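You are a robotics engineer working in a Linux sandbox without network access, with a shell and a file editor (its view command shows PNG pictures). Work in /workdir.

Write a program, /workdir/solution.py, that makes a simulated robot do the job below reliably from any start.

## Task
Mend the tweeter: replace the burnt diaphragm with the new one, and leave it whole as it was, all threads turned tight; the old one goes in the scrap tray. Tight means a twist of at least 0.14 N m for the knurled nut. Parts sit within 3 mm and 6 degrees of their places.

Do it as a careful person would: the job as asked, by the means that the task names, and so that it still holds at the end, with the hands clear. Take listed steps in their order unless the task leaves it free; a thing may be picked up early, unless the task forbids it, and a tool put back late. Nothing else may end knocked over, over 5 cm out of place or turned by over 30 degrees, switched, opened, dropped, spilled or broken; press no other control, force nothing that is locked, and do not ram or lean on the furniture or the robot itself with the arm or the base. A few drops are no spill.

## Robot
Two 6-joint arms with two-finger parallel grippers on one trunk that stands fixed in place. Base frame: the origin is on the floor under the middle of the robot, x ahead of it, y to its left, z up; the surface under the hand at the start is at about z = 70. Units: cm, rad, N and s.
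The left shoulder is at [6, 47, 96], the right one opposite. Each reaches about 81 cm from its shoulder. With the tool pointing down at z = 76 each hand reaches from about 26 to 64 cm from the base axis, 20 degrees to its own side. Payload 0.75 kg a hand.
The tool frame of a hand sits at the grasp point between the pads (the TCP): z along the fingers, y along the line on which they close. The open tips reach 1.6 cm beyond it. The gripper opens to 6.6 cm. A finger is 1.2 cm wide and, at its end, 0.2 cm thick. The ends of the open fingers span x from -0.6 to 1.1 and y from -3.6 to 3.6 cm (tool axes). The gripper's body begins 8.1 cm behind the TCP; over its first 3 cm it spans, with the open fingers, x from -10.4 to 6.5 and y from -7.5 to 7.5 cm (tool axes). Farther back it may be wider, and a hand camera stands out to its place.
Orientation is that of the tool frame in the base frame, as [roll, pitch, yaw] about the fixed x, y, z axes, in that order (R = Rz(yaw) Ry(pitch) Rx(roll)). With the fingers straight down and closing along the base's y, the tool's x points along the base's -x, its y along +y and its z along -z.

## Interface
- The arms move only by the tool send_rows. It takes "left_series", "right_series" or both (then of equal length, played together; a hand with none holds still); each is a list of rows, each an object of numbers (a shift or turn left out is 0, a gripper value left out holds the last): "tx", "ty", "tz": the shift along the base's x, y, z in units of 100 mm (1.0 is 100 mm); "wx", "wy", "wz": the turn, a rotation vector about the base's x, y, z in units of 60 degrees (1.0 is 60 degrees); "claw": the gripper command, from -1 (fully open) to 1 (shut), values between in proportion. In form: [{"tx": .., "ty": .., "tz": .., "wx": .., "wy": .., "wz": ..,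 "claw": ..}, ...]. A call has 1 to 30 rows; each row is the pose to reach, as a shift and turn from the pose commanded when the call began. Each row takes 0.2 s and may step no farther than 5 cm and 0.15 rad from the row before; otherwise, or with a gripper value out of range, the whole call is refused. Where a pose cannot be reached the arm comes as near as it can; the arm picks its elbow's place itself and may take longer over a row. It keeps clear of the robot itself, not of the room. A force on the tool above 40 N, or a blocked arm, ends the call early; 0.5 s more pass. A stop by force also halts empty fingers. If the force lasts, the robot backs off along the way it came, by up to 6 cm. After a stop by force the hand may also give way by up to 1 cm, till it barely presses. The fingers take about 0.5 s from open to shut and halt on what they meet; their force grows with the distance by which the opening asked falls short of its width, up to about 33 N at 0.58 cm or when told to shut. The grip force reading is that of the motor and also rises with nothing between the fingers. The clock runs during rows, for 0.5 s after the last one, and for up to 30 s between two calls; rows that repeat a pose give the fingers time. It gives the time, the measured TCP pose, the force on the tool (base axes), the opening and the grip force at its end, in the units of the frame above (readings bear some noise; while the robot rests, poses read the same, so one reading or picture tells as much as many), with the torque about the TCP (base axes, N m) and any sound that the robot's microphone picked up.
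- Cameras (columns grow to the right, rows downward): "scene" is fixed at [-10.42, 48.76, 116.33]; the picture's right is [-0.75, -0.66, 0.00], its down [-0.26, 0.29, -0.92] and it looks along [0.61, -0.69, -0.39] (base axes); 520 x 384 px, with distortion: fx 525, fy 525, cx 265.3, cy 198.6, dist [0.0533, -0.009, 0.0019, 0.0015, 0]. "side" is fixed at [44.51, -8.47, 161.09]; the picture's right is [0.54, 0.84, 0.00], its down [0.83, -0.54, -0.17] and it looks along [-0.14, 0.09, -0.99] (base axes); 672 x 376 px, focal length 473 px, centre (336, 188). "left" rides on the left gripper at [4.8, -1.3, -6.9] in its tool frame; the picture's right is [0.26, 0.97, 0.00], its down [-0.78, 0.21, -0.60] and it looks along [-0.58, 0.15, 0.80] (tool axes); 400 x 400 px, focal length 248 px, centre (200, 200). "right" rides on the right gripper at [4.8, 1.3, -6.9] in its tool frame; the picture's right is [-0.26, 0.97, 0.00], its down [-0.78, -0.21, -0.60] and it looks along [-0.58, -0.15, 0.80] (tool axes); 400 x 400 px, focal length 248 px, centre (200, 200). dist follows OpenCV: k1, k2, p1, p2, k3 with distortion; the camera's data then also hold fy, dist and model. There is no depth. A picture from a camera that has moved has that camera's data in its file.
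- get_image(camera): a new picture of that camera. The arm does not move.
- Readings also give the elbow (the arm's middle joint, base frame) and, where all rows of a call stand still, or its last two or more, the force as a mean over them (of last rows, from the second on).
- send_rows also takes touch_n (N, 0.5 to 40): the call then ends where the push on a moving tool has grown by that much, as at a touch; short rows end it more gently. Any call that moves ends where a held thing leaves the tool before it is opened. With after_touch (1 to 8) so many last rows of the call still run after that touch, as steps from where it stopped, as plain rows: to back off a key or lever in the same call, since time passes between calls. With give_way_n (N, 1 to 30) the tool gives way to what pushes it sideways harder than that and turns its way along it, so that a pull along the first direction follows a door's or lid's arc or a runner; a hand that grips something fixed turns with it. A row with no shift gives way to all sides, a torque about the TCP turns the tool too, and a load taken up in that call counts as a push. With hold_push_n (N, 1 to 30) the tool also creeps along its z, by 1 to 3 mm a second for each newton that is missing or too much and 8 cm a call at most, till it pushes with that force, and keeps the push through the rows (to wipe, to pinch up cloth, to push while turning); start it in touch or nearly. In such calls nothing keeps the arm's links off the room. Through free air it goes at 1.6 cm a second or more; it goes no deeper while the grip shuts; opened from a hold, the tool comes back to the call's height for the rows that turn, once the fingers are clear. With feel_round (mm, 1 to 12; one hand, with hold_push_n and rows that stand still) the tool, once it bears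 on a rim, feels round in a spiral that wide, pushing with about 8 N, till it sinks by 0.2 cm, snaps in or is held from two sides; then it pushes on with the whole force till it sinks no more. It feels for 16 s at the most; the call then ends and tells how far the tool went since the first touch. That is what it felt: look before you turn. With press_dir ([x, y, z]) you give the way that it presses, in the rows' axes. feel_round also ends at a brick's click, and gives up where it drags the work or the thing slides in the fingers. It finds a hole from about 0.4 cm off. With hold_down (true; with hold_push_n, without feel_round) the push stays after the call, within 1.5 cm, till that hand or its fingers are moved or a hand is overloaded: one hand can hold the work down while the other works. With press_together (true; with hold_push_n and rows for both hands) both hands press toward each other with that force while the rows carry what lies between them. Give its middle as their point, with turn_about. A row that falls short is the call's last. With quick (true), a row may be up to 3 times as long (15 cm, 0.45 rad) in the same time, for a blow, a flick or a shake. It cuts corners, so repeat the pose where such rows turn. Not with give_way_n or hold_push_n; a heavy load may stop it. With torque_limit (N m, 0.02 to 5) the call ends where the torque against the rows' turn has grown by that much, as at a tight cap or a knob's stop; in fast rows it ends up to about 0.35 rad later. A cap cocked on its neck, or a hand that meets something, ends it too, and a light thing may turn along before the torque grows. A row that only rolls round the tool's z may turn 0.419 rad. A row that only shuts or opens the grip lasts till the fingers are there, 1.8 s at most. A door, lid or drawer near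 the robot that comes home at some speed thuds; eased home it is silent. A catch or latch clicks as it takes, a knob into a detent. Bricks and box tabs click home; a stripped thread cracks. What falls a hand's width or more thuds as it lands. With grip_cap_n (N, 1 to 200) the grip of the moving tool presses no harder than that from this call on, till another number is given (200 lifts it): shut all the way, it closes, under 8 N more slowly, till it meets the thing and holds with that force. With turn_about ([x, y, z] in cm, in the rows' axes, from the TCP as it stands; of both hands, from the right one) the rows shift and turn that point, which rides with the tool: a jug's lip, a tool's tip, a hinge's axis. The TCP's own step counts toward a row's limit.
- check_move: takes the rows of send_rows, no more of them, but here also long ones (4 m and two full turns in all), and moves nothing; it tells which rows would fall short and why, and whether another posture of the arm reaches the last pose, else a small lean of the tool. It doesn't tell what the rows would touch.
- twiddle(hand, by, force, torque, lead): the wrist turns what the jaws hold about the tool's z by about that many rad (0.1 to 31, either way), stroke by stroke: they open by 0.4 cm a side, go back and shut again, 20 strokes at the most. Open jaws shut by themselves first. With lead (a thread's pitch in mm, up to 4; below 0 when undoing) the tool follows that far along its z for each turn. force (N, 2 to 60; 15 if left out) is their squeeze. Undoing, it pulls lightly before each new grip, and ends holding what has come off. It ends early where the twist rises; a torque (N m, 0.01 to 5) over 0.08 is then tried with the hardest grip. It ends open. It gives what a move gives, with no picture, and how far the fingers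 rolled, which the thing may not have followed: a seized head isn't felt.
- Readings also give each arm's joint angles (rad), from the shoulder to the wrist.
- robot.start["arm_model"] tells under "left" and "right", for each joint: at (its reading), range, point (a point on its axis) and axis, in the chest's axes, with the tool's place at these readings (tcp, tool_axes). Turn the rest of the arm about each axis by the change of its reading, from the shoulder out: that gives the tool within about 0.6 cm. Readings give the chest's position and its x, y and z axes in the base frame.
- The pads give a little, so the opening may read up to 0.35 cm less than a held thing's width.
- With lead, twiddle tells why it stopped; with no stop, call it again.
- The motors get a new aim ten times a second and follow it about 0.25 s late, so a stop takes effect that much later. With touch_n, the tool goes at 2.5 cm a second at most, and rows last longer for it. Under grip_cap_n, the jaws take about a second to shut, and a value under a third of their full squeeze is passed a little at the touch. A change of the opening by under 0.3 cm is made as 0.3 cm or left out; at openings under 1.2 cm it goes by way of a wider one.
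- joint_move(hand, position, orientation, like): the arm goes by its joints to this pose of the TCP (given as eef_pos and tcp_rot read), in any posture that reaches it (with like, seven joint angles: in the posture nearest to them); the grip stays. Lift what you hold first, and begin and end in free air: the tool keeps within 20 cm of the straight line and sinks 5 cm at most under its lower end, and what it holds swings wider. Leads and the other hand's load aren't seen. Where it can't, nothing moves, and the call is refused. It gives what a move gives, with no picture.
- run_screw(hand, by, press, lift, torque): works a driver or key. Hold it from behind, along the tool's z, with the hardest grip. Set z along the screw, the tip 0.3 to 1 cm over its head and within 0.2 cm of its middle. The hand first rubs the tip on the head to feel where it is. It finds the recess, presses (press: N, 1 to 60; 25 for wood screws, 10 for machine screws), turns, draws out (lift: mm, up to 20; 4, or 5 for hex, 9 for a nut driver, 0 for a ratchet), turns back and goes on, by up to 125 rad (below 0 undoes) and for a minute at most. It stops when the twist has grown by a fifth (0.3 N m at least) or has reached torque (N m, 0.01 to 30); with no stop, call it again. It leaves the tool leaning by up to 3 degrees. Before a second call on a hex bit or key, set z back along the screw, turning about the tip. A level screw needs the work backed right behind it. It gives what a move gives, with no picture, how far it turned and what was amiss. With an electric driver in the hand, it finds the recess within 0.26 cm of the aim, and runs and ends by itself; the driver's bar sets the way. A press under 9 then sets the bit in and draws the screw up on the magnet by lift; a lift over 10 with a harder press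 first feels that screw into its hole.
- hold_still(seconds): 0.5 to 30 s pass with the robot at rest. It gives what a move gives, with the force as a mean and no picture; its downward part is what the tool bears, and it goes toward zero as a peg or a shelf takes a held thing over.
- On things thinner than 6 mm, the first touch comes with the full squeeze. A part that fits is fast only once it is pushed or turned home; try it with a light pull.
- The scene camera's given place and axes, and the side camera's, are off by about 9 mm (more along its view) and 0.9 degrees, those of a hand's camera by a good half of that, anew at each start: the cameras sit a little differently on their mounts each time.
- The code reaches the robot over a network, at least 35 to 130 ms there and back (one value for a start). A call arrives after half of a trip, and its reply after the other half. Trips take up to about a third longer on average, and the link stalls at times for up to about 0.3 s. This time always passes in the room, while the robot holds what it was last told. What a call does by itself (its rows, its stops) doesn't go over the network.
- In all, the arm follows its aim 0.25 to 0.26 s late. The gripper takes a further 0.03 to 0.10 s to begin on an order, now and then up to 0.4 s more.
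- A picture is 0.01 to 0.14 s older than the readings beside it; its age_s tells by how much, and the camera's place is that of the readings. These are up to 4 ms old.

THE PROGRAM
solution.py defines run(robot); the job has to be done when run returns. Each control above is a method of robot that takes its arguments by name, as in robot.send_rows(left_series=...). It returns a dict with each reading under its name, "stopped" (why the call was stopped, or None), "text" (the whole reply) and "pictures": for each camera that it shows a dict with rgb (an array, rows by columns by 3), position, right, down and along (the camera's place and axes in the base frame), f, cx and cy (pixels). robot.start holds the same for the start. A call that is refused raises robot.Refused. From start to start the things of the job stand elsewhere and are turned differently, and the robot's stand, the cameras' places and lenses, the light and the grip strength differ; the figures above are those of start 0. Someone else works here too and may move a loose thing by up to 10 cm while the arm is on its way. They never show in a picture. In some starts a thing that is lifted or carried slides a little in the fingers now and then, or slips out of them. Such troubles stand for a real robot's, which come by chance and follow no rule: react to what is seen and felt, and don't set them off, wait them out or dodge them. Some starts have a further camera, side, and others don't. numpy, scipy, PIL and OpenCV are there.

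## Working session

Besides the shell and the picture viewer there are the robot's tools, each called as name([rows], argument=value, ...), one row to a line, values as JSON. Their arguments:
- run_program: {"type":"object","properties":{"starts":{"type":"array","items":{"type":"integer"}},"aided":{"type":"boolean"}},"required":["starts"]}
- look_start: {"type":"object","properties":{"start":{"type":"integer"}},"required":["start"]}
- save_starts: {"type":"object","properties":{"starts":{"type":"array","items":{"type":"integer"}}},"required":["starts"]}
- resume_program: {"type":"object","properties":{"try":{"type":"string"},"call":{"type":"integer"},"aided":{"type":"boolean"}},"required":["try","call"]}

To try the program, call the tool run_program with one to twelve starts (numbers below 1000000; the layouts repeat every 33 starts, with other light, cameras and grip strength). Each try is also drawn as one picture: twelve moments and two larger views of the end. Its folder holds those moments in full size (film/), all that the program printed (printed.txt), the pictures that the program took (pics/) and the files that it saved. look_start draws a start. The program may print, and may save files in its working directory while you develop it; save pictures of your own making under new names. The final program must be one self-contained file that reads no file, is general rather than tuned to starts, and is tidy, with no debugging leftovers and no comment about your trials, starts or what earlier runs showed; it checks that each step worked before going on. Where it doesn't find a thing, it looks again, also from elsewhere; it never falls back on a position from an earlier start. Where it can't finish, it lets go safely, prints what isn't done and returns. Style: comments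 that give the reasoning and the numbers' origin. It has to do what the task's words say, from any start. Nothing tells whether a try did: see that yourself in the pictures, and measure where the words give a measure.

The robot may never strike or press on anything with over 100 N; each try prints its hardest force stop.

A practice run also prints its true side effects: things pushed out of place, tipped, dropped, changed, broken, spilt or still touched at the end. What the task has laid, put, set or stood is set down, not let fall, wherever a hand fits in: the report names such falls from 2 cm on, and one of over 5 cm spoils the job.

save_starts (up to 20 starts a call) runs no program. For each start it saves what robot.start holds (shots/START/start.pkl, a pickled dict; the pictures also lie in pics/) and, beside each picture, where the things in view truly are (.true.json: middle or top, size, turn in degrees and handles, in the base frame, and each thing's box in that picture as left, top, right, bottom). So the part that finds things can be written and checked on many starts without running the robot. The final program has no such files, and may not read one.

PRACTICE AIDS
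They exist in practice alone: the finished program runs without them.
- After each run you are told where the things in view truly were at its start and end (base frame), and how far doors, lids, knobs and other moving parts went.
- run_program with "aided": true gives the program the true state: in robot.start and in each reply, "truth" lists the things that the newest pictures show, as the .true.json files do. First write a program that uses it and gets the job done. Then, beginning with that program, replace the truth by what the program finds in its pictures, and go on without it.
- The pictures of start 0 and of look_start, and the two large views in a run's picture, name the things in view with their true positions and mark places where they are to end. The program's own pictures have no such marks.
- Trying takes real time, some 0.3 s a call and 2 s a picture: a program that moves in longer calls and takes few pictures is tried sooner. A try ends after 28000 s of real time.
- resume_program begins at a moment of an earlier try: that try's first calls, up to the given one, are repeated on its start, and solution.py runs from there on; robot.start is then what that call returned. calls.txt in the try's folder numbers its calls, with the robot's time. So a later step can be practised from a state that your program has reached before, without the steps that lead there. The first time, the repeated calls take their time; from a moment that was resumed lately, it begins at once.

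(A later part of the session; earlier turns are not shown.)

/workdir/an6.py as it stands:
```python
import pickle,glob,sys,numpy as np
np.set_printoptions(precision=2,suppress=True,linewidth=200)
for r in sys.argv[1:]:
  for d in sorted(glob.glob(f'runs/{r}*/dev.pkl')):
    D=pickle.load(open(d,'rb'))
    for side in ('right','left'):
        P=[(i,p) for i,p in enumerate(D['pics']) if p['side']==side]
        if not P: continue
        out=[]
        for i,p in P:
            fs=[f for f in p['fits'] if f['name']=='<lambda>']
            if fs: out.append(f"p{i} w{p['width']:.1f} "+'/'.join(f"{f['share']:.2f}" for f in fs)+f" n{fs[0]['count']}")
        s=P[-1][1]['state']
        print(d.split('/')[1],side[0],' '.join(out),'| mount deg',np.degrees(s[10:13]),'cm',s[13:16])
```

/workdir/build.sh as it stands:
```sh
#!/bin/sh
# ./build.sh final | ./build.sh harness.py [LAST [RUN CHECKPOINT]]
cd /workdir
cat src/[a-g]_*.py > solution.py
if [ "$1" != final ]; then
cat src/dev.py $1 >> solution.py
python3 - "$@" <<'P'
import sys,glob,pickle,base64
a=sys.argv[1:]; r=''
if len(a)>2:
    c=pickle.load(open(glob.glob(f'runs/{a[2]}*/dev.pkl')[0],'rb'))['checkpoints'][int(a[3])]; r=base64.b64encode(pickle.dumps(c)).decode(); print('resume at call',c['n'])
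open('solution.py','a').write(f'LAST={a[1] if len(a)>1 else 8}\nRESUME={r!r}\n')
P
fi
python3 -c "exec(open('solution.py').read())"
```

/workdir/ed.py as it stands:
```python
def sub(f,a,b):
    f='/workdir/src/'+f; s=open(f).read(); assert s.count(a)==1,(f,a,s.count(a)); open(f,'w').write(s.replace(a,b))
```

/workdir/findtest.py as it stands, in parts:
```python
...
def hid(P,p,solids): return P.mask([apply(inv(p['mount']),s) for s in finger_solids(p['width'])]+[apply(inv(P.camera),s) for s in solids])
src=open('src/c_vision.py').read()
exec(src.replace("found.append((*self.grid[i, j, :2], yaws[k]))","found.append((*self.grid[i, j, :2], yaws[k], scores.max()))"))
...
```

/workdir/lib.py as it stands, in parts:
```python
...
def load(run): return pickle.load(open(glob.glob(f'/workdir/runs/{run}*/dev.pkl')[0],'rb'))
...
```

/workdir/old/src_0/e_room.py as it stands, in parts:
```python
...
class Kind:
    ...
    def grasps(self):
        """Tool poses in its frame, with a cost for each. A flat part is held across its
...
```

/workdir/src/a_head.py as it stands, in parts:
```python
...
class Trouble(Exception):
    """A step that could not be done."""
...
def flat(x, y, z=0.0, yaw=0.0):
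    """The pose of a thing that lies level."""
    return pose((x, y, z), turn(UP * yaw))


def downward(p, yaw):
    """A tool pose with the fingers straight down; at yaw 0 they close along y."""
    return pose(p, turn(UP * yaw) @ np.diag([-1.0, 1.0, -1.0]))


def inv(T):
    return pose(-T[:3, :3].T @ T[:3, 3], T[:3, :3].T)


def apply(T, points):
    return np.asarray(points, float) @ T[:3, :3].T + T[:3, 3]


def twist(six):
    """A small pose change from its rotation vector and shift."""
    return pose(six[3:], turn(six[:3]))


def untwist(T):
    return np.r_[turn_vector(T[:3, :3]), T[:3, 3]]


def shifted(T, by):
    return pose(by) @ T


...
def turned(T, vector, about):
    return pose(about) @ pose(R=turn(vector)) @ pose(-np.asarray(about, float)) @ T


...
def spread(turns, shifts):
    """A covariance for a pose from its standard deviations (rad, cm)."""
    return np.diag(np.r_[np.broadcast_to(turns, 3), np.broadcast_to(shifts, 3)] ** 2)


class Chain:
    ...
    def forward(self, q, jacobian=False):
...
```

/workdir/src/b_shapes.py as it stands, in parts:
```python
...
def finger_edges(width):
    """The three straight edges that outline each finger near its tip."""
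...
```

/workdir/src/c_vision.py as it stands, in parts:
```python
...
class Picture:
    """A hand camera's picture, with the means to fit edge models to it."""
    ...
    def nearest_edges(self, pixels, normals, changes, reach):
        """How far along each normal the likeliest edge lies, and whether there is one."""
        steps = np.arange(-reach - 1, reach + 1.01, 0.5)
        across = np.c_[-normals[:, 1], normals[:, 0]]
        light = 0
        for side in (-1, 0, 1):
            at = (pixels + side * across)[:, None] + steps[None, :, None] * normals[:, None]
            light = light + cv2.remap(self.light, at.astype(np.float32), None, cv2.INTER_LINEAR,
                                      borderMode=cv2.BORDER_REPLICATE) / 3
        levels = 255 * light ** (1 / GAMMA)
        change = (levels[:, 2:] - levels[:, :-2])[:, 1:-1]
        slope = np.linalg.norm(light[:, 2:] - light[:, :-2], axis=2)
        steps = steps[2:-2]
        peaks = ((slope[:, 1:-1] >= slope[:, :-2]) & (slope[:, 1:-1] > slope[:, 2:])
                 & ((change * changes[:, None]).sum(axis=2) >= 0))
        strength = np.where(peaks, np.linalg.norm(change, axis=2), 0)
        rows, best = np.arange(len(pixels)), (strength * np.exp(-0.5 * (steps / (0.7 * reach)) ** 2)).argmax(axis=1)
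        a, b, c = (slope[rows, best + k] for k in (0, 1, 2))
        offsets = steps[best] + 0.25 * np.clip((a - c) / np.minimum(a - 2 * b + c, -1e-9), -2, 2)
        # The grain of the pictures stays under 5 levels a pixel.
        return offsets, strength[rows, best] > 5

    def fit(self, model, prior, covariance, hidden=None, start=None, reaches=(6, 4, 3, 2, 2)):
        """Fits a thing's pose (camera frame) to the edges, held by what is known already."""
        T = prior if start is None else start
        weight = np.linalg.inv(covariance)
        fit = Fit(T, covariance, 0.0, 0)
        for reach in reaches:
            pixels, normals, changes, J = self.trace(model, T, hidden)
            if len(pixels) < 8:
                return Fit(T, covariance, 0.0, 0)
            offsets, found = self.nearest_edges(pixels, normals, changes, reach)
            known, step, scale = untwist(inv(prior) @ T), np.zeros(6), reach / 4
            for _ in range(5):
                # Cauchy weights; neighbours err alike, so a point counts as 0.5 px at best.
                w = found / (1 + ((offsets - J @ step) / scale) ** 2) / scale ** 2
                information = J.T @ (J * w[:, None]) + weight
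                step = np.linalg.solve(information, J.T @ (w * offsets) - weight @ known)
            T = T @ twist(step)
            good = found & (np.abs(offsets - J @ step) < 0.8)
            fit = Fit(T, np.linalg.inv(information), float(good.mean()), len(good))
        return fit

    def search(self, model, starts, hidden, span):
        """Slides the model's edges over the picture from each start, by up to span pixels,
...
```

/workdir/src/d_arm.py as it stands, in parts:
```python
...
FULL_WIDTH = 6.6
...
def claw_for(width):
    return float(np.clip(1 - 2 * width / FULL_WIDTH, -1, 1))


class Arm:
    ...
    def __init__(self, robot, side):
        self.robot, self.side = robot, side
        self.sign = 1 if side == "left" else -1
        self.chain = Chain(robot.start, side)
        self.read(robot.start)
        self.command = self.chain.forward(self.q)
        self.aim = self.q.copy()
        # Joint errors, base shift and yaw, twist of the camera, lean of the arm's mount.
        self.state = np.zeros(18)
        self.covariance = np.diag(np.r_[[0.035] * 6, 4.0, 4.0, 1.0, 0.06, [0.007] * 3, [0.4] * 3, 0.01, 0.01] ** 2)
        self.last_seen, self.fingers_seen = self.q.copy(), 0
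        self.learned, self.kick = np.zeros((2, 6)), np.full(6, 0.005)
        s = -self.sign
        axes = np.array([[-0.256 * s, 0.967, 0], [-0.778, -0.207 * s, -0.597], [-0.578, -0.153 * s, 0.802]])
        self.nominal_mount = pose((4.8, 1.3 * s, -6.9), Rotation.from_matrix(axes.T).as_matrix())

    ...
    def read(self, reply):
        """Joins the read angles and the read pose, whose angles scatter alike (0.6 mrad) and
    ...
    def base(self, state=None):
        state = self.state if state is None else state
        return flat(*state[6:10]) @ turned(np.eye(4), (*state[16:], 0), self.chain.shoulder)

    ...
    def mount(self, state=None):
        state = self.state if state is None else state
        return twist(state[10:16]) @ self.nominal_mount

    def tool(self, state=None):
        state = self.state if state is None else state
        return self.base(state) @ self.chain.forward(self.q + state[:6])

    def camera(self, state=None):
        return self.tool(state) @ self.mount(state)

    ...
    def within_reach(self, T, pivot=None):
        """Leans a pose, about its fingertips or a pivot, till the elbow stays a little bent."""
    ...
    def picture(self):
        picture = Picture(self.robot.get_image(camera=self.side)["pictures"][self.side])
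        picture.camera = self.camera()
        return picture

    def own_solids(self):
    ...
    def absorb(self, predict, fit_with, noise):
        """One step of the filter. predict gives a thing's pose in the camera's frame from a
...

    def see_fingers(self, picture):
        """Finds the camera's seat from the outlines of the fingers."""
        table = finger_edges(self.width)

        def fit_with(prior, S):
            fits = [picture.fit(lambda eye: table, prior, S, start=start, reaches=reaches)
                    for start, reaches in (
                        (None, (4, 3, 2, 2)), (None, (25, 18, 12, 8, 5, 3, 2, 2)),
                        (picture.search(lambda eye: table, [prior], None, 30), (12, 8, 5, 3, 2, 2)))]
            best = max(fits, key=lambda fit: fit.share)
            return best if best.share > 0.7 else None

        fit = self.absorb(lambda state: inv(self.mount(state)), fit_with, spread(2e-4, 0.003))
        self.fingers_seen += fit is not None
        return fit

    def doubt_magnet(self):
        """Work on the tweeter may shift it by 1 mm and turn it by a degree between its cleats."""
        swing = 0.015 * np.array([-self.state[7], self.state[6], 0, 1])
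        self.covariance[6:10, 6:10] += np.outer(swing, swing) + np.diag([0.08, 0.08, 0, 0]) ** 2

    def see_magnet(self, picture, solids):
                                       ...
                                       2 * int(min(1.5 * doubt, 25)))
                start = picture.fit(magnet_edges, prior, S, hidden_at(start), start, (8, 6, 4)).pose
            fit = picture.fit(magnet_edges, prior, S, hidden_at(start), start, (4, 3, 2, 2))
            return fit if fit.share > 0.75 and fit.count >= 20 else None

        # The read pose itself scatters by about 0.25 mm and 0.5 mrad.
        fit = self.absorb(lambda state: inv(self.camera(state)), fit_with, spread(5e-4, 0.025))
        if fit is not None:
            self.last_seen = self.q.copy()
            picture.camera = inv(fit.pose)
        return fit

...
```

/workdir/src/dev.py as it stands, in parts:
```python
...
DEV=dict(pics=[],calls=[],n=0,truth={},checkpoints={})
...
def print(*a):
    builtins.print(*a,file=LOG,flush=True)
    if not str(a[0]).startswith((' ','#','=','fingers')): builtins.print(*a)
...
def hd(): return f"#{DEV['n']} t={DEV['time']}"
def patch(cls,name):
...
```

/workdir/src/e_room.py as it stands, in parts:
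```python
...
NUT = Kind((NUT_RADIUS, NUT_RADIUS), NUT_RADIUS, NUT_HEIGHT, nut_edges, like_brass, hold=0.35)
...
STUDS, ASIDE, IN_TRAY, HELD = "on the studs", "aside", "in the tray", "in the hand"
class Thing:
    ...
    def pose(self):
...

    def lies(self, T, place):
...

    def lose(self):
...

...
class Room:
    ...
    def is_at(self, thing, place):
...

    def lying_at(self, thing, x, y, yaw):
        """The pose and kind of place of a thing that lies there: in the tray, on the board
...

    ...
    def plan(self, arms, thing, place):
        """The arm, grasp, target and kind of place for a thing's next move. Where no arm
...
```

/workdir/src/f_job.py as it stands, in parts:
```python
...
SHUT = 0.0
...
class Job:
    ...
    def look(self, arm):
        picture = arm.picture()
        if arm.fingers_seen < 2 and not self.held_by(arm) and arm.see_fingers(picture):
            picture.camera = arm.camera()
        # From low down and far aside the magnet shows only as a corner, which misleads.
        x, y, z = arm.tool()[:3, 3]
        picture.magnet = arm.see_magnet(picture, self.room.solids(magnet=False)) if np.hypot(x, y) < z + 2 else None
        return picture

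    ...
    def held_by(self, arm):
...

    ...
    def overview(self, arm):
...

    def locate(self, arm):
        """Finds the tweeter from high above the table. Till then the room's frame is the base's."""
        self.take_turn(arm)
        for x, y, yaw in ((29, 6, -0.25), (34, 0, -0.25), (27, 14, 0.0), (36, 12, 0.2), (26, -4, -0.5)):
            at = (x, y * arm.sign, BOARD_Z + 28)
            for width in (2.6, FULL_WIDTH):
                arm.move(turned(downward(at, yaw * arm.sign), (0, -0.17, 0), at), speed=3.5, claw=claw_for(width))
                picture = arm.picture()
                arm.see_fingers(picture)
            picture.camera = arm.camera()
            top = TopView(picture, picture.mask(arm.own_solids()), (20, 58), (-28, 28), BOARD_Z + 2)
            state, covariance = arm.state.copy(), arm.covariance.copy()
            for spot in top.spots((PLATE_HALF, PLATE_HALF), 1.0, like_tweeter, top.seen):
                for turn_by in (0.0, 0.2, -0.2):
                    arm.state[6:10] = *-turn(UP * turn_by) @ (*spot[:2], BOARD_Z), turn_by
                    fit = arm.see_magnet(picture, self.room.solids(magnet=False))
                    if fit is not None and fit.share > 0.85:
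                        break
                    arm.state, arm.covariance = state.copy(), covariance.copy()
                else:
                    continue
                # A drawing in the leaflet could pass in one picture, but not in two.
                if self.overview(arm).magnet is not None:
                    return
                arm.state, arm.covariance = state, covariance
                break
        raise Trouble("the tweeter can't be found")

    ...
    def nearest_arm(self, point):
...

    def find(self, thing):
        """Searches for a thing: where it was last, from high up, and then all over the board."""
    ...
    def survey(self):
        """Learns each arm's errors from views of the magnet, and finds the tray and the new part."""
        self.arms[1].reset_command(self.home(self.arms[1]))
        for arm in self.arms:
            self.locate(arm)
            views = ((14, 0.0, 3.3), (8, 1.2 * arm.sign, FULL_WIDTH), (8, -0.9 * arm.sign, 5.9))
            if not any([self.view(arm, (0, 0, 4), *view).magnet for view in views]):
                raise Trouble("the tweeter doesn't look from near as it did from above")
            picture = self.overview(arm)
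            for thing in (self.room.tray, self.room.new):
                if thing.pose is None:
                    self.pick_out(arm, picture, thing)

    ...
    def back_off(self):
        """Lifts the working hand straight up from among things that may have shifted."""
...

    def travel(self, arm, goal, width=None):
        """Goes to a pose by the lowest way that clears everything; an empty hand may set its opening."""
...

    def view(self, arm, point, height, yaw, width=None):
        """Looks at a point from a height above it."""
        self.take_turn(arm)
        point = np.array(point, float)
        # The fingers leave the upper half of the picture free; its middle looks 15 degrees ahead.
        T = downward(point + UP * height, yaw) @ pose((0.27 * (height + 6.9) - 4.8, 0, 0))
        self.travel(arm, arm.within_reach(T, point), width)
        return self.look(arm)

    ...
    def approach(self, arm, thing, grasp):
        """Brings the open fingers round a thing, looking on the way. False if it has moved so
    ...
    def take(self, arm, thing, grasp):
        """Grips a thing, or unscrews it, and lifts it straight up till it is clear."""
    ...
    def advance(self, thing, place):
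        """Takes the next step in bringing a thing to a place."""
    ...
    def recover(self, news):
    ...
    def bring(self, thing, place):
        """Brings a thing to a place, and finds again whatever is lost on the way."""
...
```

View /workdir/v/a.png

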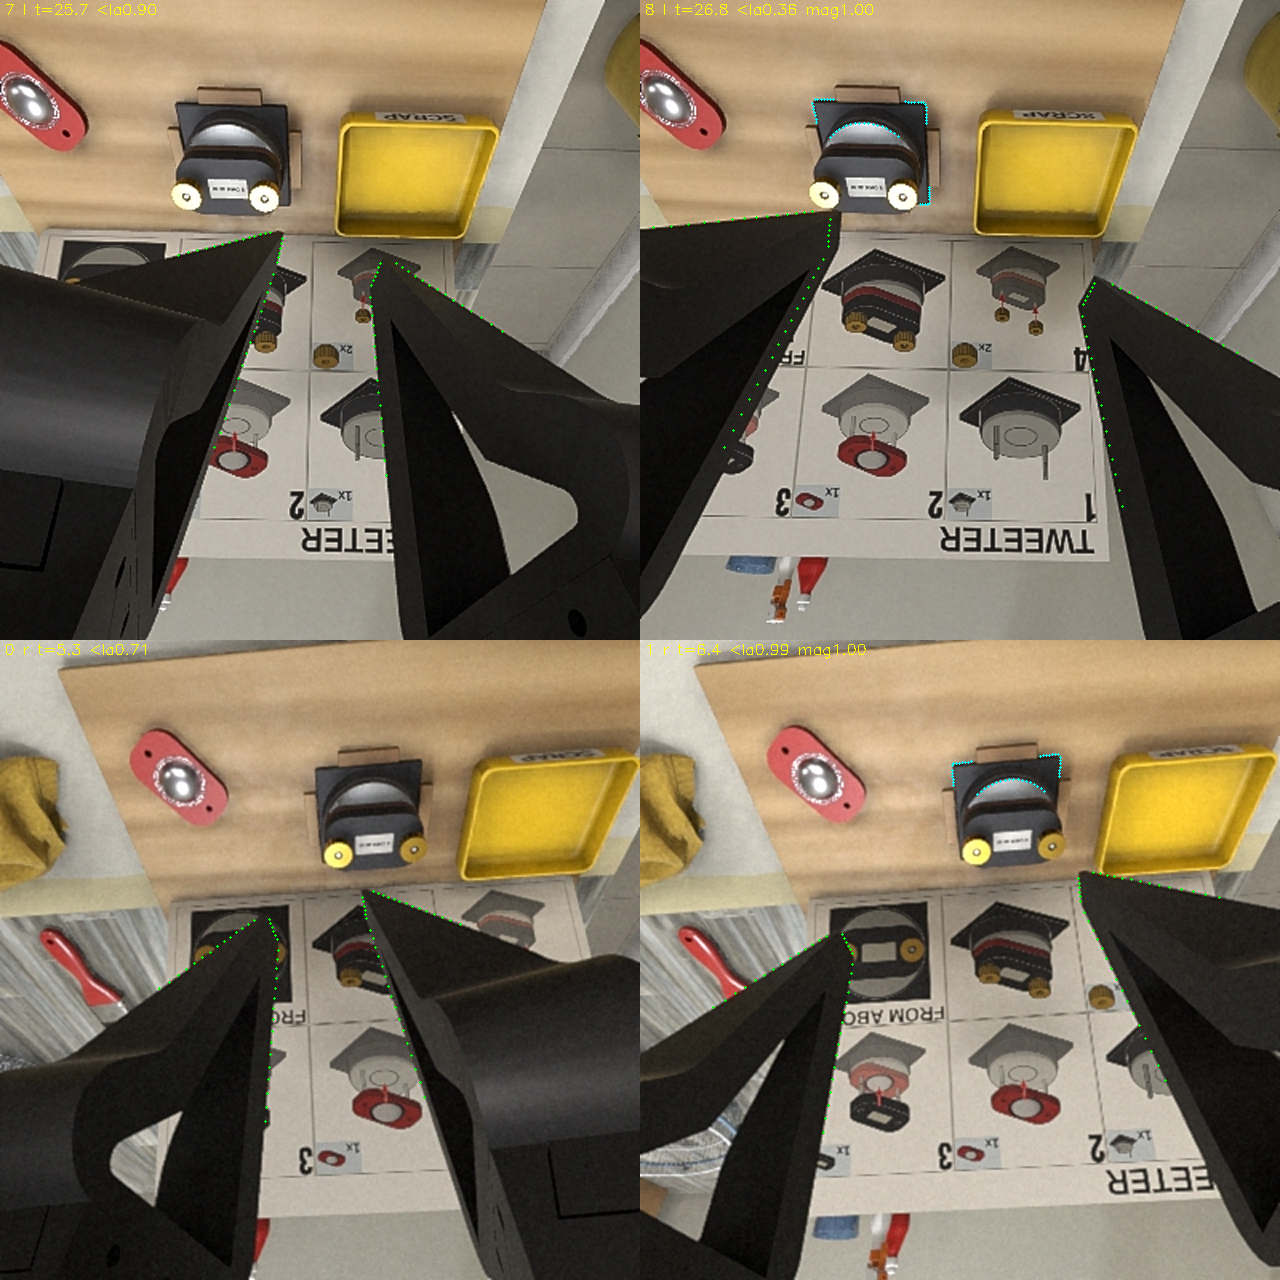

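```bash
cd /workdir && cat > ft.py <<'E'
import pickle,glob,sys,numpy as np
for f in ('a_head','b_shapes','c_vision','d_arm','e_room'): exec(open(f'src/{f}.py').read())
np.set_printoptions(precision=2,suppress=True,linewidth=200)
def pic(p):
    P=Picture(dict(rgb=p['rgb'],f=p['f'],cx=p['centre'][0]+.5,cy=p['centre'][1]+.5)); P.camera=p['camera']; return P
def nominal(side):
    s=-1 if side=='left' else 1
    axes = np.array([[-0.256 * s, 0.967, 0], [-0.778, -0.207 * s, -0.597], [-0.578, -0.153 * s, 0.802]])
    return pose((4.8, 1.3 * s, -6.9), Rotation.from_matrix(axes.T).as_matrix())
if __name__=='__main__':
    D=pickle.load(open(glob.glob(f'runs/{sys.argv[1]}*/dev.pkl')[0],'rb'))
    for i in map(int,sys.argv[2:]):
        p=D['pics'][i]; P=pic(p); N=nominal(p['side']); prior=inv(N); S=spread(0.007,0.4)
        for dw in (0,-0.1,0.1):
          table=finger_edges(p['width']+dw)
          for start,reaches in ((None,(4,3,2,2)),(None,(25,18,12,8,5,3,2,2)),(P.search(lambda e:table,[prior],None,30),(12,8,5,3,2,2))):
            f=P.fit(lambda e:table,prior,S,start=start,reaches=reaches); m=untwist(inv(f.pose)@inv(N))
            if f.share>0.6: print(i,f"w{p['width']:.2f}{dw:+.1f} f{p['f']:.1f} share {f.share:.2f}",np.degrees(m[:3]),m[3:],'sd',np.degrees(np.sqrt(np.diag(f.covariance))[:3]),np.sqrt(np.diag(f.covariance))[3:])
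E
python3 ft.py 027_start16 7 8 9 10 11 12 | uniq
```

```text
7 w2.59+0.0 f247.7 share 0.90 [0.33 0.37 0.72] [ 0.03 -0.03  0.06] sd [0.17 0.16 0.21] [0.01 0.01 0.03]
7 w2.59+0.0 f247.7 share 0.90 [ 0.19  0.47 -0.38] [ 0.22 -0.17 -0.46] sd [0.17 0.17 0.21] [0.01 0.01 0.03]
7 w2.59-0.1 f247.7 share 0.92 [ 0.19  0.46 -0.37] [ 0.04 -0.11 -0.05] sd [0.16 0.16 0.2 ] [0.01 0.01 0.03]
7 w2.59-0.1 f247.7 share 0.92 [ 0.2   0.45 -0.36] [ 0.04 -0.11 -0.05] sd [0.16 0.16 0.21] [0.01 0.01 0.03]
7 w2.59-0.1 f247.7 share 0.92 [ 0.19  0.46 -0.36] [ 0.04 -0.11 -0.05] sd [0.16 0.16 0.21] [0.01 0.01 0.03]
7 w2.59+0.1 f247.7 share 0.89 [0.39 0.38 0.73] [ 0.21 -0.08 -0.35] sd [0.17 0.17 0.21] [0.01 0.01 0.03]
7 w2.59+0.1 f247.7 share 0.93 [ 0.23  0.45 -0.39] [ 0.4  -0.23 -0.88] sd [0.17 0.18 0.21] [0.01 0.01 0.03]
8 w6.59+0.0 f247.7 share 0.86 [0.42 0.32 0.93] [0.02 0.15 0.2 ] sd [0.17 0.15 0.11] [0.01 0.01 0.01]
8 w6.59+0.0 f247.7 share 1.00 [ 0.19  0.34 -0.4 ] [ 0.24 -0.18 -0.5 ] sd [0.14 0.15 0.1 ] [0.01 0.01 0.01]
8 w6.59+0.0 f247.7 share 1.00 [ 0.19  0.33 -0.39] [ 0.24 -0.18 -0.5 ] sd [0.14 0.15 0.1 ] [0.01 0.01 0.01]
8 w6.59-0.1 f247.7 share 1.00 [ 0.19  0.29 -0.37] [ 0.17 -0.16 -0.34] sd [0.14 0.14 0.1 ] [0.01 0.01 0.01]
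8 w6.59-0.1 f247.7 share 1.00 [ 0.21  0.3  -0.36] [ 0.17 -0.16 -0.34] sd [0.14 0.14 0.1 ] [0.01 0.01 0.01]
8 w6.59-0.1 f247.7 share 1.00 [ 0.22  0.3  -0.36] [ 0.17 -0.16 -0.35] sd [0.14 0.14 0.1 ] [0.01 0.01 0.01]
8 w6.59+0.1 f247.7 share 0.89 [0.39 0.33 0.93] [0.08 0.13 0.04] sd [0.17 0.16 0.11] [0.01 0.01 0.02]
8 w6.59+0.1 f247.7 share 0.96 [ 0.2   0.3  -0.38] [ 0.3  -0.2  -0.66] sd [0.14 0.16 0.11] [0.01 0.01 0.01]
8 w6.59+0.1 f247.7 share 0.89 [0.39 0.33 0.93] [0.08 0.13 0.04] sd [0.17 0.16 0.11] [0.01 0.01 0.02]
9 w6.59+0.0 f247.7 share 0.83 [0.42 0.33 0.93] [0.01 0.15 0.2 ] sd [0.17 0.15 0.11] [0.01 0.01 0.01]
9 w6.59+0.0 f247.7 share 0.96 [ 0.17  0.38 -0.4 ] [ 0.24 -0.18 -0.5 ] sd [0.14 0.16 0.11] [0.01 0.01 0.01]
9 w6.59-0.1 f247.7 share 0.92 [ 0.1   0.38 -0.42] [ 0.16 -0.16 -0.34] sd [0.15 0.15 0.1 ] [0.01 0.01 0.01]
9 w6.59-0.1 f247.7 share 0.96 [ 0.18  0.35 -0.36] [ 0.17 -0.16 -0.35] sd [0.14 0.15 0.1 ] [0.01 0.01 0.01]
9 w6.59-0.1 f247.7 share 0.97 [ 0.18  0.34 -0.37] [ 0.17 -0.16 -0.35] sd [0.14 0.15 0.1 ] [0.01 0.01 0.01]
9 w6.59+0.1 f247.7 share 0.89 [0.33 0.35 0.9 ] [0.08 0.13 0.04] sd [0.17 0.16 0.11] [0.01 0.01 0.02]
9 w6.59+0.1 f247.7 share 0.94 [ 0.19  0.33 -0.39] [ 0.31 -0.2  -0.66] sd [0.15 0.16 0.11] [0.01 0.01 0.01]
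9 w6.59+0.1 f247.7 share 0.89 [0.33 0.35 0.9 ] [0.08 0.13 0.04] sd [0.17 0.16 0.11] [0.01 0.01 0.02]
10 w3.29+0.0 f247.7 share 0.85 [0.34 0.33 0.9 ] [0.03 0.01 0.1 ] sd [0.17 0.18 0.18] [0.01 0.01 0.03]
10 w3.29+0.0 f247.7 share 0.89 [ 0.26  0.46 -0.31] [ 0.23 -0.17 -0.48] sd [0.15 0.16 0.17] [0.01 0.01 0.02]
10 w3.29-0.1 f247.7 share 0.86 [0.3  0.31 0.83] [-0.11  0.05  0.42] sd [0.17 0.18 0.18] [0.01 0.01 0.03]
10 w3.29-0.1 f247.7 share 0.88 [ 0.23  0.5  -0.34] [ 0.09 -0.13 -0.16] sd [0.15 0.16 0.17] [0.01 0.01 0.03]
10 w3.29+0.1 f247.7 share 0.88 [0.42 0.31 0.88] [ 0.17 -0.03 -0.22] sd [0.17 0.18 0.18] [0.01 0.01 0.03]
10 w3.29+0.1 f247.7 share 0.89 [ 0.25  0.45 -0.39] [ 0.37 -0.22 -0.79] sd [0.16 0.17 0.18] [0.01 0.01 0.03]
10 w3.29+0.1 f247.7 share 0.89 [ 0.24  0.46 -0.39] [ 0.37 -0.22 -0.79] sd [0.16 0.17 0.18] [0.01 0.01 0.03]
11 w6.59+0.0 f247.7 share 0.76 [0.35 0.21 0.91] [0.01 0.15 0.2 ] sd [0.17 0.17 0.12] [0.01 0.01 0.02]
11 w6.59+0.0 f247.7 share 0.90 [ 0.19  0.32 -0.39] [ 0.24 -0.18 -0.5 ] sd [0.15 0.18 0.11] [0.01 0.01 0.01]
11 w6.59-0.1 f247.7 share 0.90 [ 0.23  0.34 -0.33] [ 0.17 -0.15 -0.35] sd [0.14 0.16 0.11] [0.01 0.01 0.01]
11 w6.59-0.1 f247.7 share 0.90 [ 0.23  0.33 -0.35] [ 0.17 -0.16 -0.35] sd [0.15 0.16 0.11] [0.01 0.01 0.01]
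11 w6.59-0.1 f247.7 share 0.90 [ 0.23  0.33 -0.35] [ 0.17 -0.16 -0.35] sd [0.14 0.16 0.11] [0.01 0.01 0.01]
11 w6.59+0.1 f247.7 share 0.79 [0.35 0.25 0.87] [0.08 0.13 0.03] sd [0.18 0.16 0.12] [0.01 0.01 0.02]
11 w6.59+0.1 f247.7 share 0.90 [ 0.19  0.28 -0.38] [ 0.3  -0.2  -0.66] sd [0.15 0.18 0.12] [0.01 0.01 0.01]
11 w6.59+0.1 f247.7 share 0.79 [0.35 0.24 0.87] [0.08 0.13 0.03] sd [0.18 0.16 0.12] [0.01 0.01 0.02]
12 w5.88+0.0 f247.7 share 0.71 [0.35 0.46 1.01] [0.02 0.13 0.18] sd [0.17 0.16 0.13] [0.01 0.01 0.02]
12 w5.88+0.0 f247.7 share 0.85 [ 0.2   0.32 -0.38] [ 0.23 -0.18 -0.48] sd [0.14 0.16 0.12] [0.01 0.01 0.02]
12 w5.88-0.1 f247.7 share 0.67 [0.21 0.6  0.97] [-0.06  0.15  0.35] sd [0.17 0.17 0.13] [0.01 0.01 0.02]
12 w5.88-0.1 f247.7 share 0.81 [ 0.19  0.43 -0.35] [ 0.15 -0.15 -0.31] sd [0.14 0.16 0.12] [0.01 0.01 0.02]
12 w5.88-0.1 f247.7 share 0.81 [ 0.19  0.42 -0.35] [ 0.15 -0.15 -0.31] sd [0.14 0.16 0.12] [0.01 0.01 0.02]
12 w5.88+0.1 f247.7 share 0.72 [0.38 0.37 0.97] [0.09 0.11 0.01] sd [0.17 0.16 0.13] [0.01 0.01 0.02]
12 w5.88+0.1 f247.7 share 0.82 [ 0.2   0.41 -0.4 ] [ 0.3  -0.2  -0.65] sd [0.15 0.17 0.12] [0.01 0.01 0.02]
```

```bash
cd /workdir && python3 - <<'E'
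from ed import sub
sub('c_vision.py','''        # The grain of the pictures stays under 5 levels a pixel.
        return offsets, strength[rows, best] > 5
''','''        return offsets, strength[rows, best]
''')
sub('c_vision.py','''"""How far along each normal the likeliest edge lies, and whether there is one."""''','''"""How far along each normal the likeliest edge lies, and its strength."""''')
sub('c_vision.py','''            offsets, found = self.nearest_edges(pixels, normals, changes, reach)
''','''            offsets, strength = self.nearest_edges(pixels, normals, changes, reach)
            found = strength > least
''')
sub('c_vision.py','''    def fit(self, model, prior, covariance, hidden=None, start=None, reaches=(6, 4, 3, 2, 2)):
        """Fits a thing's pose (camera frame) to the edges, held by what is known already."""''','''    def fit(self, model, prior, covariance, hidden=None, start=None, reaches=(6, 4, 3, 2, 2), least=5):
        """Fits a thing's pose (camera frame) to the edges, held by what is known already.
        An edge has at least so many levels a pixel; the grain stays under 5."""''')
E
cat > ft2.py <<'E'
from ft import *
from multiprocessing import Pool
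def one(d):
    D=pickle.load(open(d,'rb')); out=[]
    for side in ('right','left'):
        Ps=[p for p in D['pics'] if p['side']==side and p['width']>6.5][:3]
        if len(Ps)<2: continue
        N=nominal(side); prior=inv(N); S=spread(0.007,0.4); rows=[]
        for least in (5,15,25):
          res=[]
          for p in Ps:
            P=pic(p); table=finger_edges(p['width']); rng=np.random.default_rng(0); opt=[]
            starts=[(None,(4,3,2,2)),(None,(25,18,12,8,5,3,2,2)),(P.search(lambda e:table,[prior],None,30),(12,8,5,3,2,2))]
            starts+=[(prior@twist(np.r_[0,0,0,rng.normal(0,.4,3)]),(6,4,3,2,2)) for _ in range(12)]
            for start,reaches in starts:
                f=P.fit(lambda e:table,prior,S,start=start,reaches=reaches,least=least); m=untwist(inv(f.pose)@inv(N)); opt.append((f.share,m))
            best=max(opt,key=lambda o:o[0]); b3=max(opt[:3],key=lambda o:o[0])
            others=[o[0] for o in opt if np.linalg.norm(o[1][3:]-best[1][3:])>0.15]
            res.append((best[0],max(others,default=0),np.linalg.norm(b3[1][3:]-best[1][3:]),best[1][3:]))
          sp=np.ptp([r[3] for r in res],axis=0).max()
          rows.append((min(r[0] for r in res),min(r[0]-r[1] for r in res),max(r[2] for r in res),sp))
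        out.append((d.split('/')[1]+side[0],np.array(rows)))
    return out
if __name__=='__main__':
    with Pool(2) as p: R=sum(p.map(one,sorted(glob.glob('runs/02[037]*/dev.pkl')+glob.glob('runs/016*/dev.pkl'))),[])
    A=np.array([r[1] for r in R]); print(len(A))
    for k,l in enumerate((5,15,25)):
        print('least',l,'best share min',np.sort(A[:,k,0])[:5],'margin',np.sort(A[:,k,1])[:8],'3-start miss',np.sort(A[:,k,2])[-4:],'spread',np.sort(A[:,k,3])[-4:])
E
time OMP_NUM_THREADS=1 python3 ft2.py; python3 - <<'E'
import pickle
D=pickle.load(open('/workdir/runs/027_start10/dev.pkl','rb')); print(D['truth']['new diaphragm'],D['truth']['knurled nut'])
E
```

```text
72
least 5 best share min [0.59 0.67 0.69 0.83 0.84] margin [0.02 0.02 0.03 0.04 0.04 0.06 0.07 0.07] 3-start miss [0.   0.   0.48 0.81] spread [0.02 0.47 0.95 1.13]
least 15 best share min [0.6  0.67 0.72 0.81 0.81] margin [0.   0.07 0.07 0.07 0.07 0.09 0.09 0.1 ] 3-start miss [0.   0.   0.   0.13] spread [0.02 0.52 0.96 1.11]
least 25 best share min [0.59 0.73 0.76 0.76 0.76] margin [0.12 0.14 0.15 0.16 0.18 0.18 0.18 0.18] 3-start miss [0. 0. 0. 0.] spread [0.01 0.02 0.54 0.95]
[{'name': 'new diaphragm', 'centre': [31.7, -3.6, 76.8], 'size': [7.9, 4.8, 1.7], 'yaw': 69.0, 'tilt': 52, 'foot_top_z': [74.4, 79.2]}] [{'name': 'knurled nut', 'centre': [35.5, -22.6, 71.9], 'size': [2.2, 2.2, 1.4], 'yaw': -101.0, 'tilt': 0, 'foot_top_z': [71.2, 72.6]}, {'name': 'knurled nut', 'centre': [37.3, -18.2, 71.9], 'size': [2.2, 2.2, 1.4], 'yaw': -100.0, 'tilt': 0, 'foot_top_z': [71.2, 72.6]}]
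real	0m42.502s
user	1m13.400s
sys	0m3.968s
```

```bash
cd /workdir && cat >> ft2.py <<'E'
    for n,r in R:
        if r[2,3]>0.1 or r[2,0]<0.8: print(n,r[2])
E
sed -i 's/for least in (5,15,25):/for least in (25,25,25):/; s/for _ in range(12)\]/for _ in range(2)]/' ft2.py && OMP_NUM_THREADS=1 python3 ft2.py | tail -n +5; python3 an6.py 016 020 | awk '{print}' | cut -c1-230 | grep -v "^0.._start[0-9]* . p[0-9]* w2.6 [0-9./]* n7. p[0-9]* w6.6 [0-9./]* n[0-9]* |"
```

```text
016_start1l [0.73 0.25 0.   0.54]
016_start3r [0.76 0.26 0.   0.01]
016_start3l [0.57 0.22 0.   0.96]
016_start6r [0.76 0.26 0.   0.01]
023_start23r [0.76 0.31 0.   0.  ]
023_start28r [0.79 0.26 0.   0.01]
023_start30l [0.77 0.28 0.   0.01]
023_start6r [0.78 0.32 0.   0.01]
027_start4r [0.79 0.51 0.   0.  ]
016_start3 l p7 w2.6 0.46/0.86/0.86 n72 p8 w6.6 1.00/1.00/1.00 n62 p9 w2.6 0.72/0.75/0.75 n72 p10 w6.6 0.98/0.98/0.98 n63 | mount deg [ 0.1  -0.22  0.1 ] cm [-0.72  0.37  1.37]
020_start21 r  | mount deg [ 0.25 -0.13 -0.32] cm [ 0.27 -0.13  0.15]
```

```bash
cd /workdir && cat > ft3.py <<'E'
from ft import *
for run in ('016_start1','016_start3'):
    D=pickle.load(open(f'runs/{run}/dev.pkl','rb')); N=nominal('left'); prior=inv(N); S=spread(0.007,0.4)
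    for i,p in [(i,p) for i,p in enumerate(D['pics']) if p['side']=='left' and p['width']>6.5][:4]:
        P=pic(p); table=finger_edges(p['width'])
        for start,reaches in [(None,(4,3,2,2)),(None,(25,18,12,8,5,3,2,2)),(P.search(lambda e:table,[prior],None,30),(12,8,5,3,2,2))]:
            f=P.fit(lambda e:table,prior,S,start=start,reaches=reaches,least=25); m=untwist(inv(f.pose)@inv(N)); print(run,i,p['width'],f'{f.share:.2f}/{f.count}',np.degrees(m[:3]),m[3:])
E
python3 ft3.py
```

```text
016_start1 8 6.59 0.36/72 [-0.16 -0.06  0.13] [-0.24 -0.02 -0.39]
016_start1 8 6.59 0.94/69 [-0.05 -0.1   0.  ] [-0.68  0.39  0.38]
016_start1 8 6.59 0.65/72 [ 0.09  0.15 -0.98] [-0.42  0.03 -0.5 ]
016_start1 9 6.59 0.30/71 [-0.16 -0.27  0.31] [-0.04 -0.07  0.15]
016_start1 9 6.59 0.65/71 [ 0.06 -0.03 -0.74] [-0.5   0.13 -0.23]
016_start1 9 6.59 0.73/71 [ 0.36  0.02 -0.54] [-0.52  0.17 -0.15]
016_start1 11 6.59 0.25/71 [-0.06 -0.02  0.03] [-0.21  0.03  0.11]
016_start1 11 6.59 0.84/69 [-0.02 -0.12  0.02] [-0.68  0.39  0.38]
016_start1 11 6.59 0.84/69 [-0.02 -0.12  0.02] [-0.68  0.39  0.38]
016_start1 13 6.59 0.28/72 [-0.09 -0.1   0.07] [-0.16 -0.    0.11]
016_start1 13 6.59 0.64/72 [-0.17 -0.02 -0.84] [-0.49  0.11 -0.28]
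016_start1 13 6.59 0.64/72 [-0.19 -0.01 -0.85] [-0.49  0.11 -0.28]
016_start3 8 6.61 0.07/72 [-0.03 -0.    0.01] [ 0.1  -0.03 -0.17]
016_start3 8 6.61 0.92/63 [-0.09 -0.29  0.01] [-0.72  0.37  1.37]
016_start3 8 6.61 0.63/67 [-0.36 -0.26  0.76] [-0.52  0.54  0.75]
016_start3 10 6.61 0.00/72 [0. 0. 0.] [0. 0. 0.]
016_start3 10 6.61 0.97/63 [-0.07 -0.35 -0.  ] [-0.72  0.37  1.37]
016_start3 10 6.61 0.72/64 [ 0.09 -0.3   0.  ] [-0.72  0.36  1.35]
016_start3 11 6.61 0.25/72 [-0.08 -0.2   0.13] [-0.23 -0.09  0.12]
016_start3 11 6.61 0.57/70 [-0.01  0.09 -1.45] [-0.43 -0.08  0.41]
016_start3 11 6.61 0.56/70 [ 0.    0.11 -1.44] [-0.43 -0.08  0.41]
016_start3 13 6.61 0.00/72 [0. 0. 0.] [0. 0. 0.]
016_start3 13 6.61 0.89/63 [ 0.06 -0.38  0.06] [-0.72  0.36  1.36]
016_start3 13 6.61 0.62/64 [ 0.28 -0.08  0.04] [-0.71  0.35  1.32]
```

```bash
cd /workdir && cat > ft4.py <<'E'
from ft import *
from multiprocessing import Pool
def one(d):
    D=pickle.load(open(d,'rb')); out=[]
    for side in ('right','left'):
        Ps=[p for p in D['pics'] if p['side']==side and p['width']>6.5][:6]
        if len(Ps)<2: continue
        N=nominal(side); prior=inv(N); S=spread(0.007,0.4); res=[]
        for p in Ps:
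            P=pic(p); table=finger_edges(p['width']); opt=[]
            for z in np.arange(-1.5,1.6,0.5):
                start=P.search(lambda e:table,[shifted(prior,(0,0,z))],None,40)
                f=P.fit(lambda e:table,prior,S,start=start,reaches=(12,8,5,3,2,2),least=25); opt.append((f.share,untwist(inv(f.pose)@inv(N))))
            best=max(opt,key=lambda o:o[0]); near=[np.linalg.norm(o[1][3:]-best[1][3:])<0.1 for o in opt]
            res.append((best[0],sum(near),max([o[0] for o,n in zip(opt,near) if not n],default=0),*best[1]))
        res=np.array(res); med=np.median(res[:,3:],axis=0)
        for k,r in enumerate(res): out.append((d.split('/')[1]+side[0],k,*r[:3],np.linalg.norm(r[6:]-med[3:]),np.degrees(np.linalg.norm(r[3:6]-med[:3]))))
    return out
if __name__=='__main__':
    with Pool(2) as p: R=sum(p.map(one,sorted(glob.glob('runs/02[037]*/dev.pkl')+glob.glob('runs/016*/dev.pkl'))),[])
    A=np.array([r[2:] for r in R]); print(len(A)); print('share',np.sort(A[:,0])[:12],'\nstarts that find it',np.bincount(A[:,1].astype(int)),'\nfalse share',np.sort(A[:,2])[-8:],'\nerr cm',np.sort(A[:,3])[-8:],'\nerr deg',np.sort(A[:,4])[-8:])
E
time OMP_NUM_THREADS=1 python3 ft4.py
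```

```text
364
share [0.72 0.74 0.75 0.75 0.76 0.76 0.76 0.76 0.77 0.77 0.78 0.78] 
starts that find it [  0   2   2  19  27  35  71 208] 
false share [0.7  0.7  0.71 0.71 0.71 0.73 0.73 0.73] 
err cm [0.02 0.03 0.03 0.04 0.04 0.04 0.04 0.05] 
err deg [0.11 0.11 0.11 0.12 0.12 0.12 0.15 0.39]
real	0m41.096s
user	1m3.877s
sys	0m13.108s
```

```bash
cd /workdir && cp -r src old/src_027 && python3 - <<'E'
from ed import sub
sub('d_arm.py','''        self.last_seen, self.fingers_seen = self.q.copy(), 0
''','''        self.last_seen = self.q.copy()
''')
sub('d_arm.py','''["pictures"][self.side])
        picture.camera''','''["pictures"][self.side])
        if not self.knows_mount() and self.width > FULL_WIDTH - 0.1:
            self.see_fingers(picture)
        picture.camera''')
old=open('src/d_arm.py').read()
a=old.index('    def see_fingers'); b=old.index('    def doubt_magnet')
sub('d_arm.py',old[a:b],'''    def knows_mount(self):
        return self.covariance[15, 15] < 0.1 ** 2

    def see_fingers(self, picture):
        """Finds the camera's seat from the outlines of the open fingers. Only strong edges
        count, since the fingers' own facets offer a false fit some 5 mm away."""
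        table = finger_edges(self.width)

        def model(eye):
            return table

        def fit_with(prior, S):
            starts = [picture.search(model, [shifted(prior, (0, 0, z))], None, 40) for z in np.arange(-1.5, 1.6, 0.5)]
            fits = [picture.fit(model, prior, S, None, start, (12, 8, 5, 3, 2, 2), least=25) for start in starts]
            best = max(fits, key=lambda fit: fit.share)
            return best if best.share > 0.75 else None

        self.absorb(lambda state: inv(self.mount(state)), fit_with, spread(2e-4, 0.003))

''')
sub('f_job.py','''        if arm.fingers_seen < 2 and not self.held_by(arm) and arm.see_fingers(picture):
            picture.camera = arm.camera()
''','')
sub('f_job.py','''            for width in (2.6, FULL_WIDTH):
                arm.move(turned(downward(at, yaw * arm.sign), (0, -0.17, 0), at), speed=3.5, claw=claw_for(width))
                picture = arm.picture()
                arm.see_fingers(picture)
            picture.camera = arm.camera()
''','''            arm.move(turned(downward(at, yaw * arm.sign), (0, -0.17, 0), at), speed=3.5, claw=claw_for(FULL_WIDTH))
            picture = arm.picture()
''')
sub('f_job.py','''            views = ((14, 0.0, 3.3), (8, 1.2 * arm.sign, FULL_WIDTH), (8, -0.9 * arm.sign, 5.9))
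''','''            views = ((14, 0.0), (8, 1.2 * arm.sign), (8, -0.9 * arm.sign))
''')
sub('f_job.py','''            picture = self.overview(arm)
            for thing in''','''            picture = self.overview(arm)
            if not arm.knows_mount():
                raise Trouble(f"the {arm.side} camera doesn't show its fingers clearly")
            for thing in''')
sub('f_job.py','''    def view(self, arm, point, height, yaw, width=None):''','''    def view(self, arm, point, height, yaw):''')
sub('f_job.py','''arm.within_reach(T, point), width)''','''arm.within_reach(T, point), FULL_WIDTH)''')
s=open('src/f_job.py').read()
import re
s=re.sub(r'(self\.view\(.*?), FULL_WIDTH\)',r'\1)',s); open('src/f_job.py','w').write(s)
E
grep -n "self.view(\|FULL_WIDTH" src/f_job.py
sed -i "s/f\['name'\]=='<lambda>'/f['name'] in ('<lambda>','model')/" an6.py
cat > xd.py <<'E'


# ---- drop harness: opens the grip in mid carry
RNG=np.random.default_rng()
DROP=dict(on=False,n={},log=[])
@patch(Job,'travel')
def _(old,s,arm,goal,width=None):
    held=s.held_by(arm)
    DROP['on']=bool(held) and np.linalg.norm((goal-arm.tool())[:2,3])>4 and want_drop(held[0]) and held[0]
    try: return old(s,arm,goal,width)
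    finally: DROP['on']=False
@patch(Arm,'follow')
def _(old,s,path,claw=None,free=True):
    th=DROP['on']
    if not th or len(path)<6: return old(s,path,claw,free)
    DROP['on']=False; DROP['n'][th.name]=DROP['n'].get(th.name,0)+1
    P=np.array([(s.base()@s.chain.forward(q+s.state[:6]))[:3,3] for q in path]); d=np.linalg.norm(P[:,:2]-P[0,:2],axis=1)
    ks=[k for k in range(len(path)) if 0.2<d[k]<d[-1]-0.2] or [len(path)//2]
    k=min(int(RNG.choice(ks))+int(RNG.integers(0,3)),len(path)-2); w=claw_for(th.kind.width+0.6)
    send=s.robot.send_rows
    def hijack(**kw):
        rows=kw[s.side+'_series']; k2=min(k,len(rows)-1)
        for r in rows[k2:]: r['claw']=w
        return send(**kw)
    class R2:
        def __getattr__(r,n): return hijack if n=='send_rows' else getattr(rb,n)
    rb=s.robot; s.robot=R2()
    try: old(s,path[:min(k+2,29)],claw,False)
    finally: s.robot=rb
    s.rest(SHUT)
    print(f' {hd()} DROP {th.name} at',th.pose[:3,3])
    return False
E
cat > x10.py <<'E'
def want_drop(thing): return DROP['n'].get(thing.name,0)<(3 if thing.kind is NUT else 2)
def collect(job,thing):
    arm=thing.arm; at=thing.pose; job.back_off(); thing.lose(); first=len(DEV['pics'])
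    pic0=job.view(job.nearest_arm(at[:3,3]),(*at[:2,3],0),20,0.0)
    name={'cover':'black back cover'}.get(thing.name,'knurled nut' if 'nut' in thing.name else thing.name)
    def truth():
        m=DEV['truth']['driver magnet'][0]; M=flat(*m['centre'][:2],71.2,np.radians(m['yaw']+90))
        c=[(apply(inv(M),t['centre']),t) for t in DEV['truth'][name]]
        if thing.kind is NUT:
            other=[n for n in job.room.nuts if n is not thing][0].pose
            c=[x for x in c if np.linalg.norm(x[0][:2]-other[:2,3])>1] or c
        return min(c,key=lambda x:np.linalg.norm(x[0][:2]-at[:2,3]))
    fresh=name in DEV['fresh']
    if not fresh:
        for a in job.arms: job.overview(a)
    p,t=truth()
    if np.hypot(*p[:2])<30 and p[2]>-3:
        a=job.nearest_arm(p)
        for yaw in (0,0.9,-0.9): job.view(a,p+RNG.normal(0,.7,3),14,yaw)
    p,t=truth()
    print(f"FELL {thing.name} from {at[:3,3]} to {p} tilt {t['tilt']} yaw {t['yaw']} z {np.array(t['foot_top_z'])-71.2} pics {first}-{len(DEV['pics'])-1}")
    DEV.setdefault('falls',[]).append(dict(name=thing.name,at=at,centre=p,truth=t,pics=list(range(first,len(DEV['pics'])))))
    low=t['foot_top_z'][0]-71.2
    if t['tilt']<3 and low<0.5: thing.lies(*job.room.lying_at(thing,*p[:2],np.radians(t['yaw']+90))); return True
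    thing.lies(flat(*p[:2],low,np.radians(t['yaw']+90)),ASIDE); return False
def data_steps(job):
    room=job.room
    def move(thing,place):
        for _ in range(8):
            try:
                if room.is_at(thing,place): return True
                job.advance(thing,place)
            except Lost as news:
                if 'slipped' not in str(news): print('lost',news); job.recover(news); job.find(news.thing); continue
                if not collect(job,thing): return False
    def clear(): return all(t.place==STUDS or np.hypot(*t.pose[:2,3])>6.5 or t.pose[2,3]<1 for t in room.things)
    def nut(n):
        if move(n,ASIDE):
            while want_drop(n):
                arm,g,tg,at=room.plan(job.arms,n,STUDS)
                try:
                    if not job.approach(arm,n,NUT.grasps[g]): return
                    job.take(arm,n,g)
                    job.travel(arm,flat(-5,np.sign(n.seat[1,3])*8+RNG.normal(0,1),7.7)@inv(n.grip)); job.bring(n,ASIDE)
                except Lost as news:
                    if 'slipped' not in str(news) or not collect(job,n): return
    def rest():
        for th,pl in ((room.cover,ASIDE),(room.burnt,IN_TRAY),(room.new,STUDS)):
            if not clear(): print('blocked'); return
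            move(th,pl)
    return [('survey',job.survey),('n0',lambda:nut(room.nuts[0])),('n1',lambda:nut(room.nuts[1])),('rest',rest)]
_Job.steps=data_steps
E
cat xd.py x10.py > /tmp/h.py && ./build.sh /tmp/h.py 11
```

```text
88:        return self.view(arm, (-3, 8 * arm.sign, 0), 32, -0.25 * arm.sign)
95:            arm.move(turned(downward(at, yaw * arm.sign), (0, -0.17, 0), at), speed=3.5, claw=claw_for(FULL_WIDTH))
139:        self.see_lying(arm, self.view(arm, point, 16, 0.0), thing)
149:            picture = self.view(arm, thing.seat[:3, 3], 10, 0.0)
163:            if self.pick_out(arm, self.view(arm, point, height, yaw), thing):
173:            if not any([self.view(arm, (0, 0, 4), *view).magnet for view in views]):
230:        self.travel(arm, arm.within_reach(T, point), FULL_WIDTH)Traceback (most recent call last):
  File "<string>", line 1, in <module>
    exec(open('solution.py').read())
    ~~~~^^^^^^^^^^^^^^^^^^^^^^^^^^^^
  File "<string>", line 1928, in <module>
NameError: name '_Job' is not defined. Did you mean: 'Job'?
```

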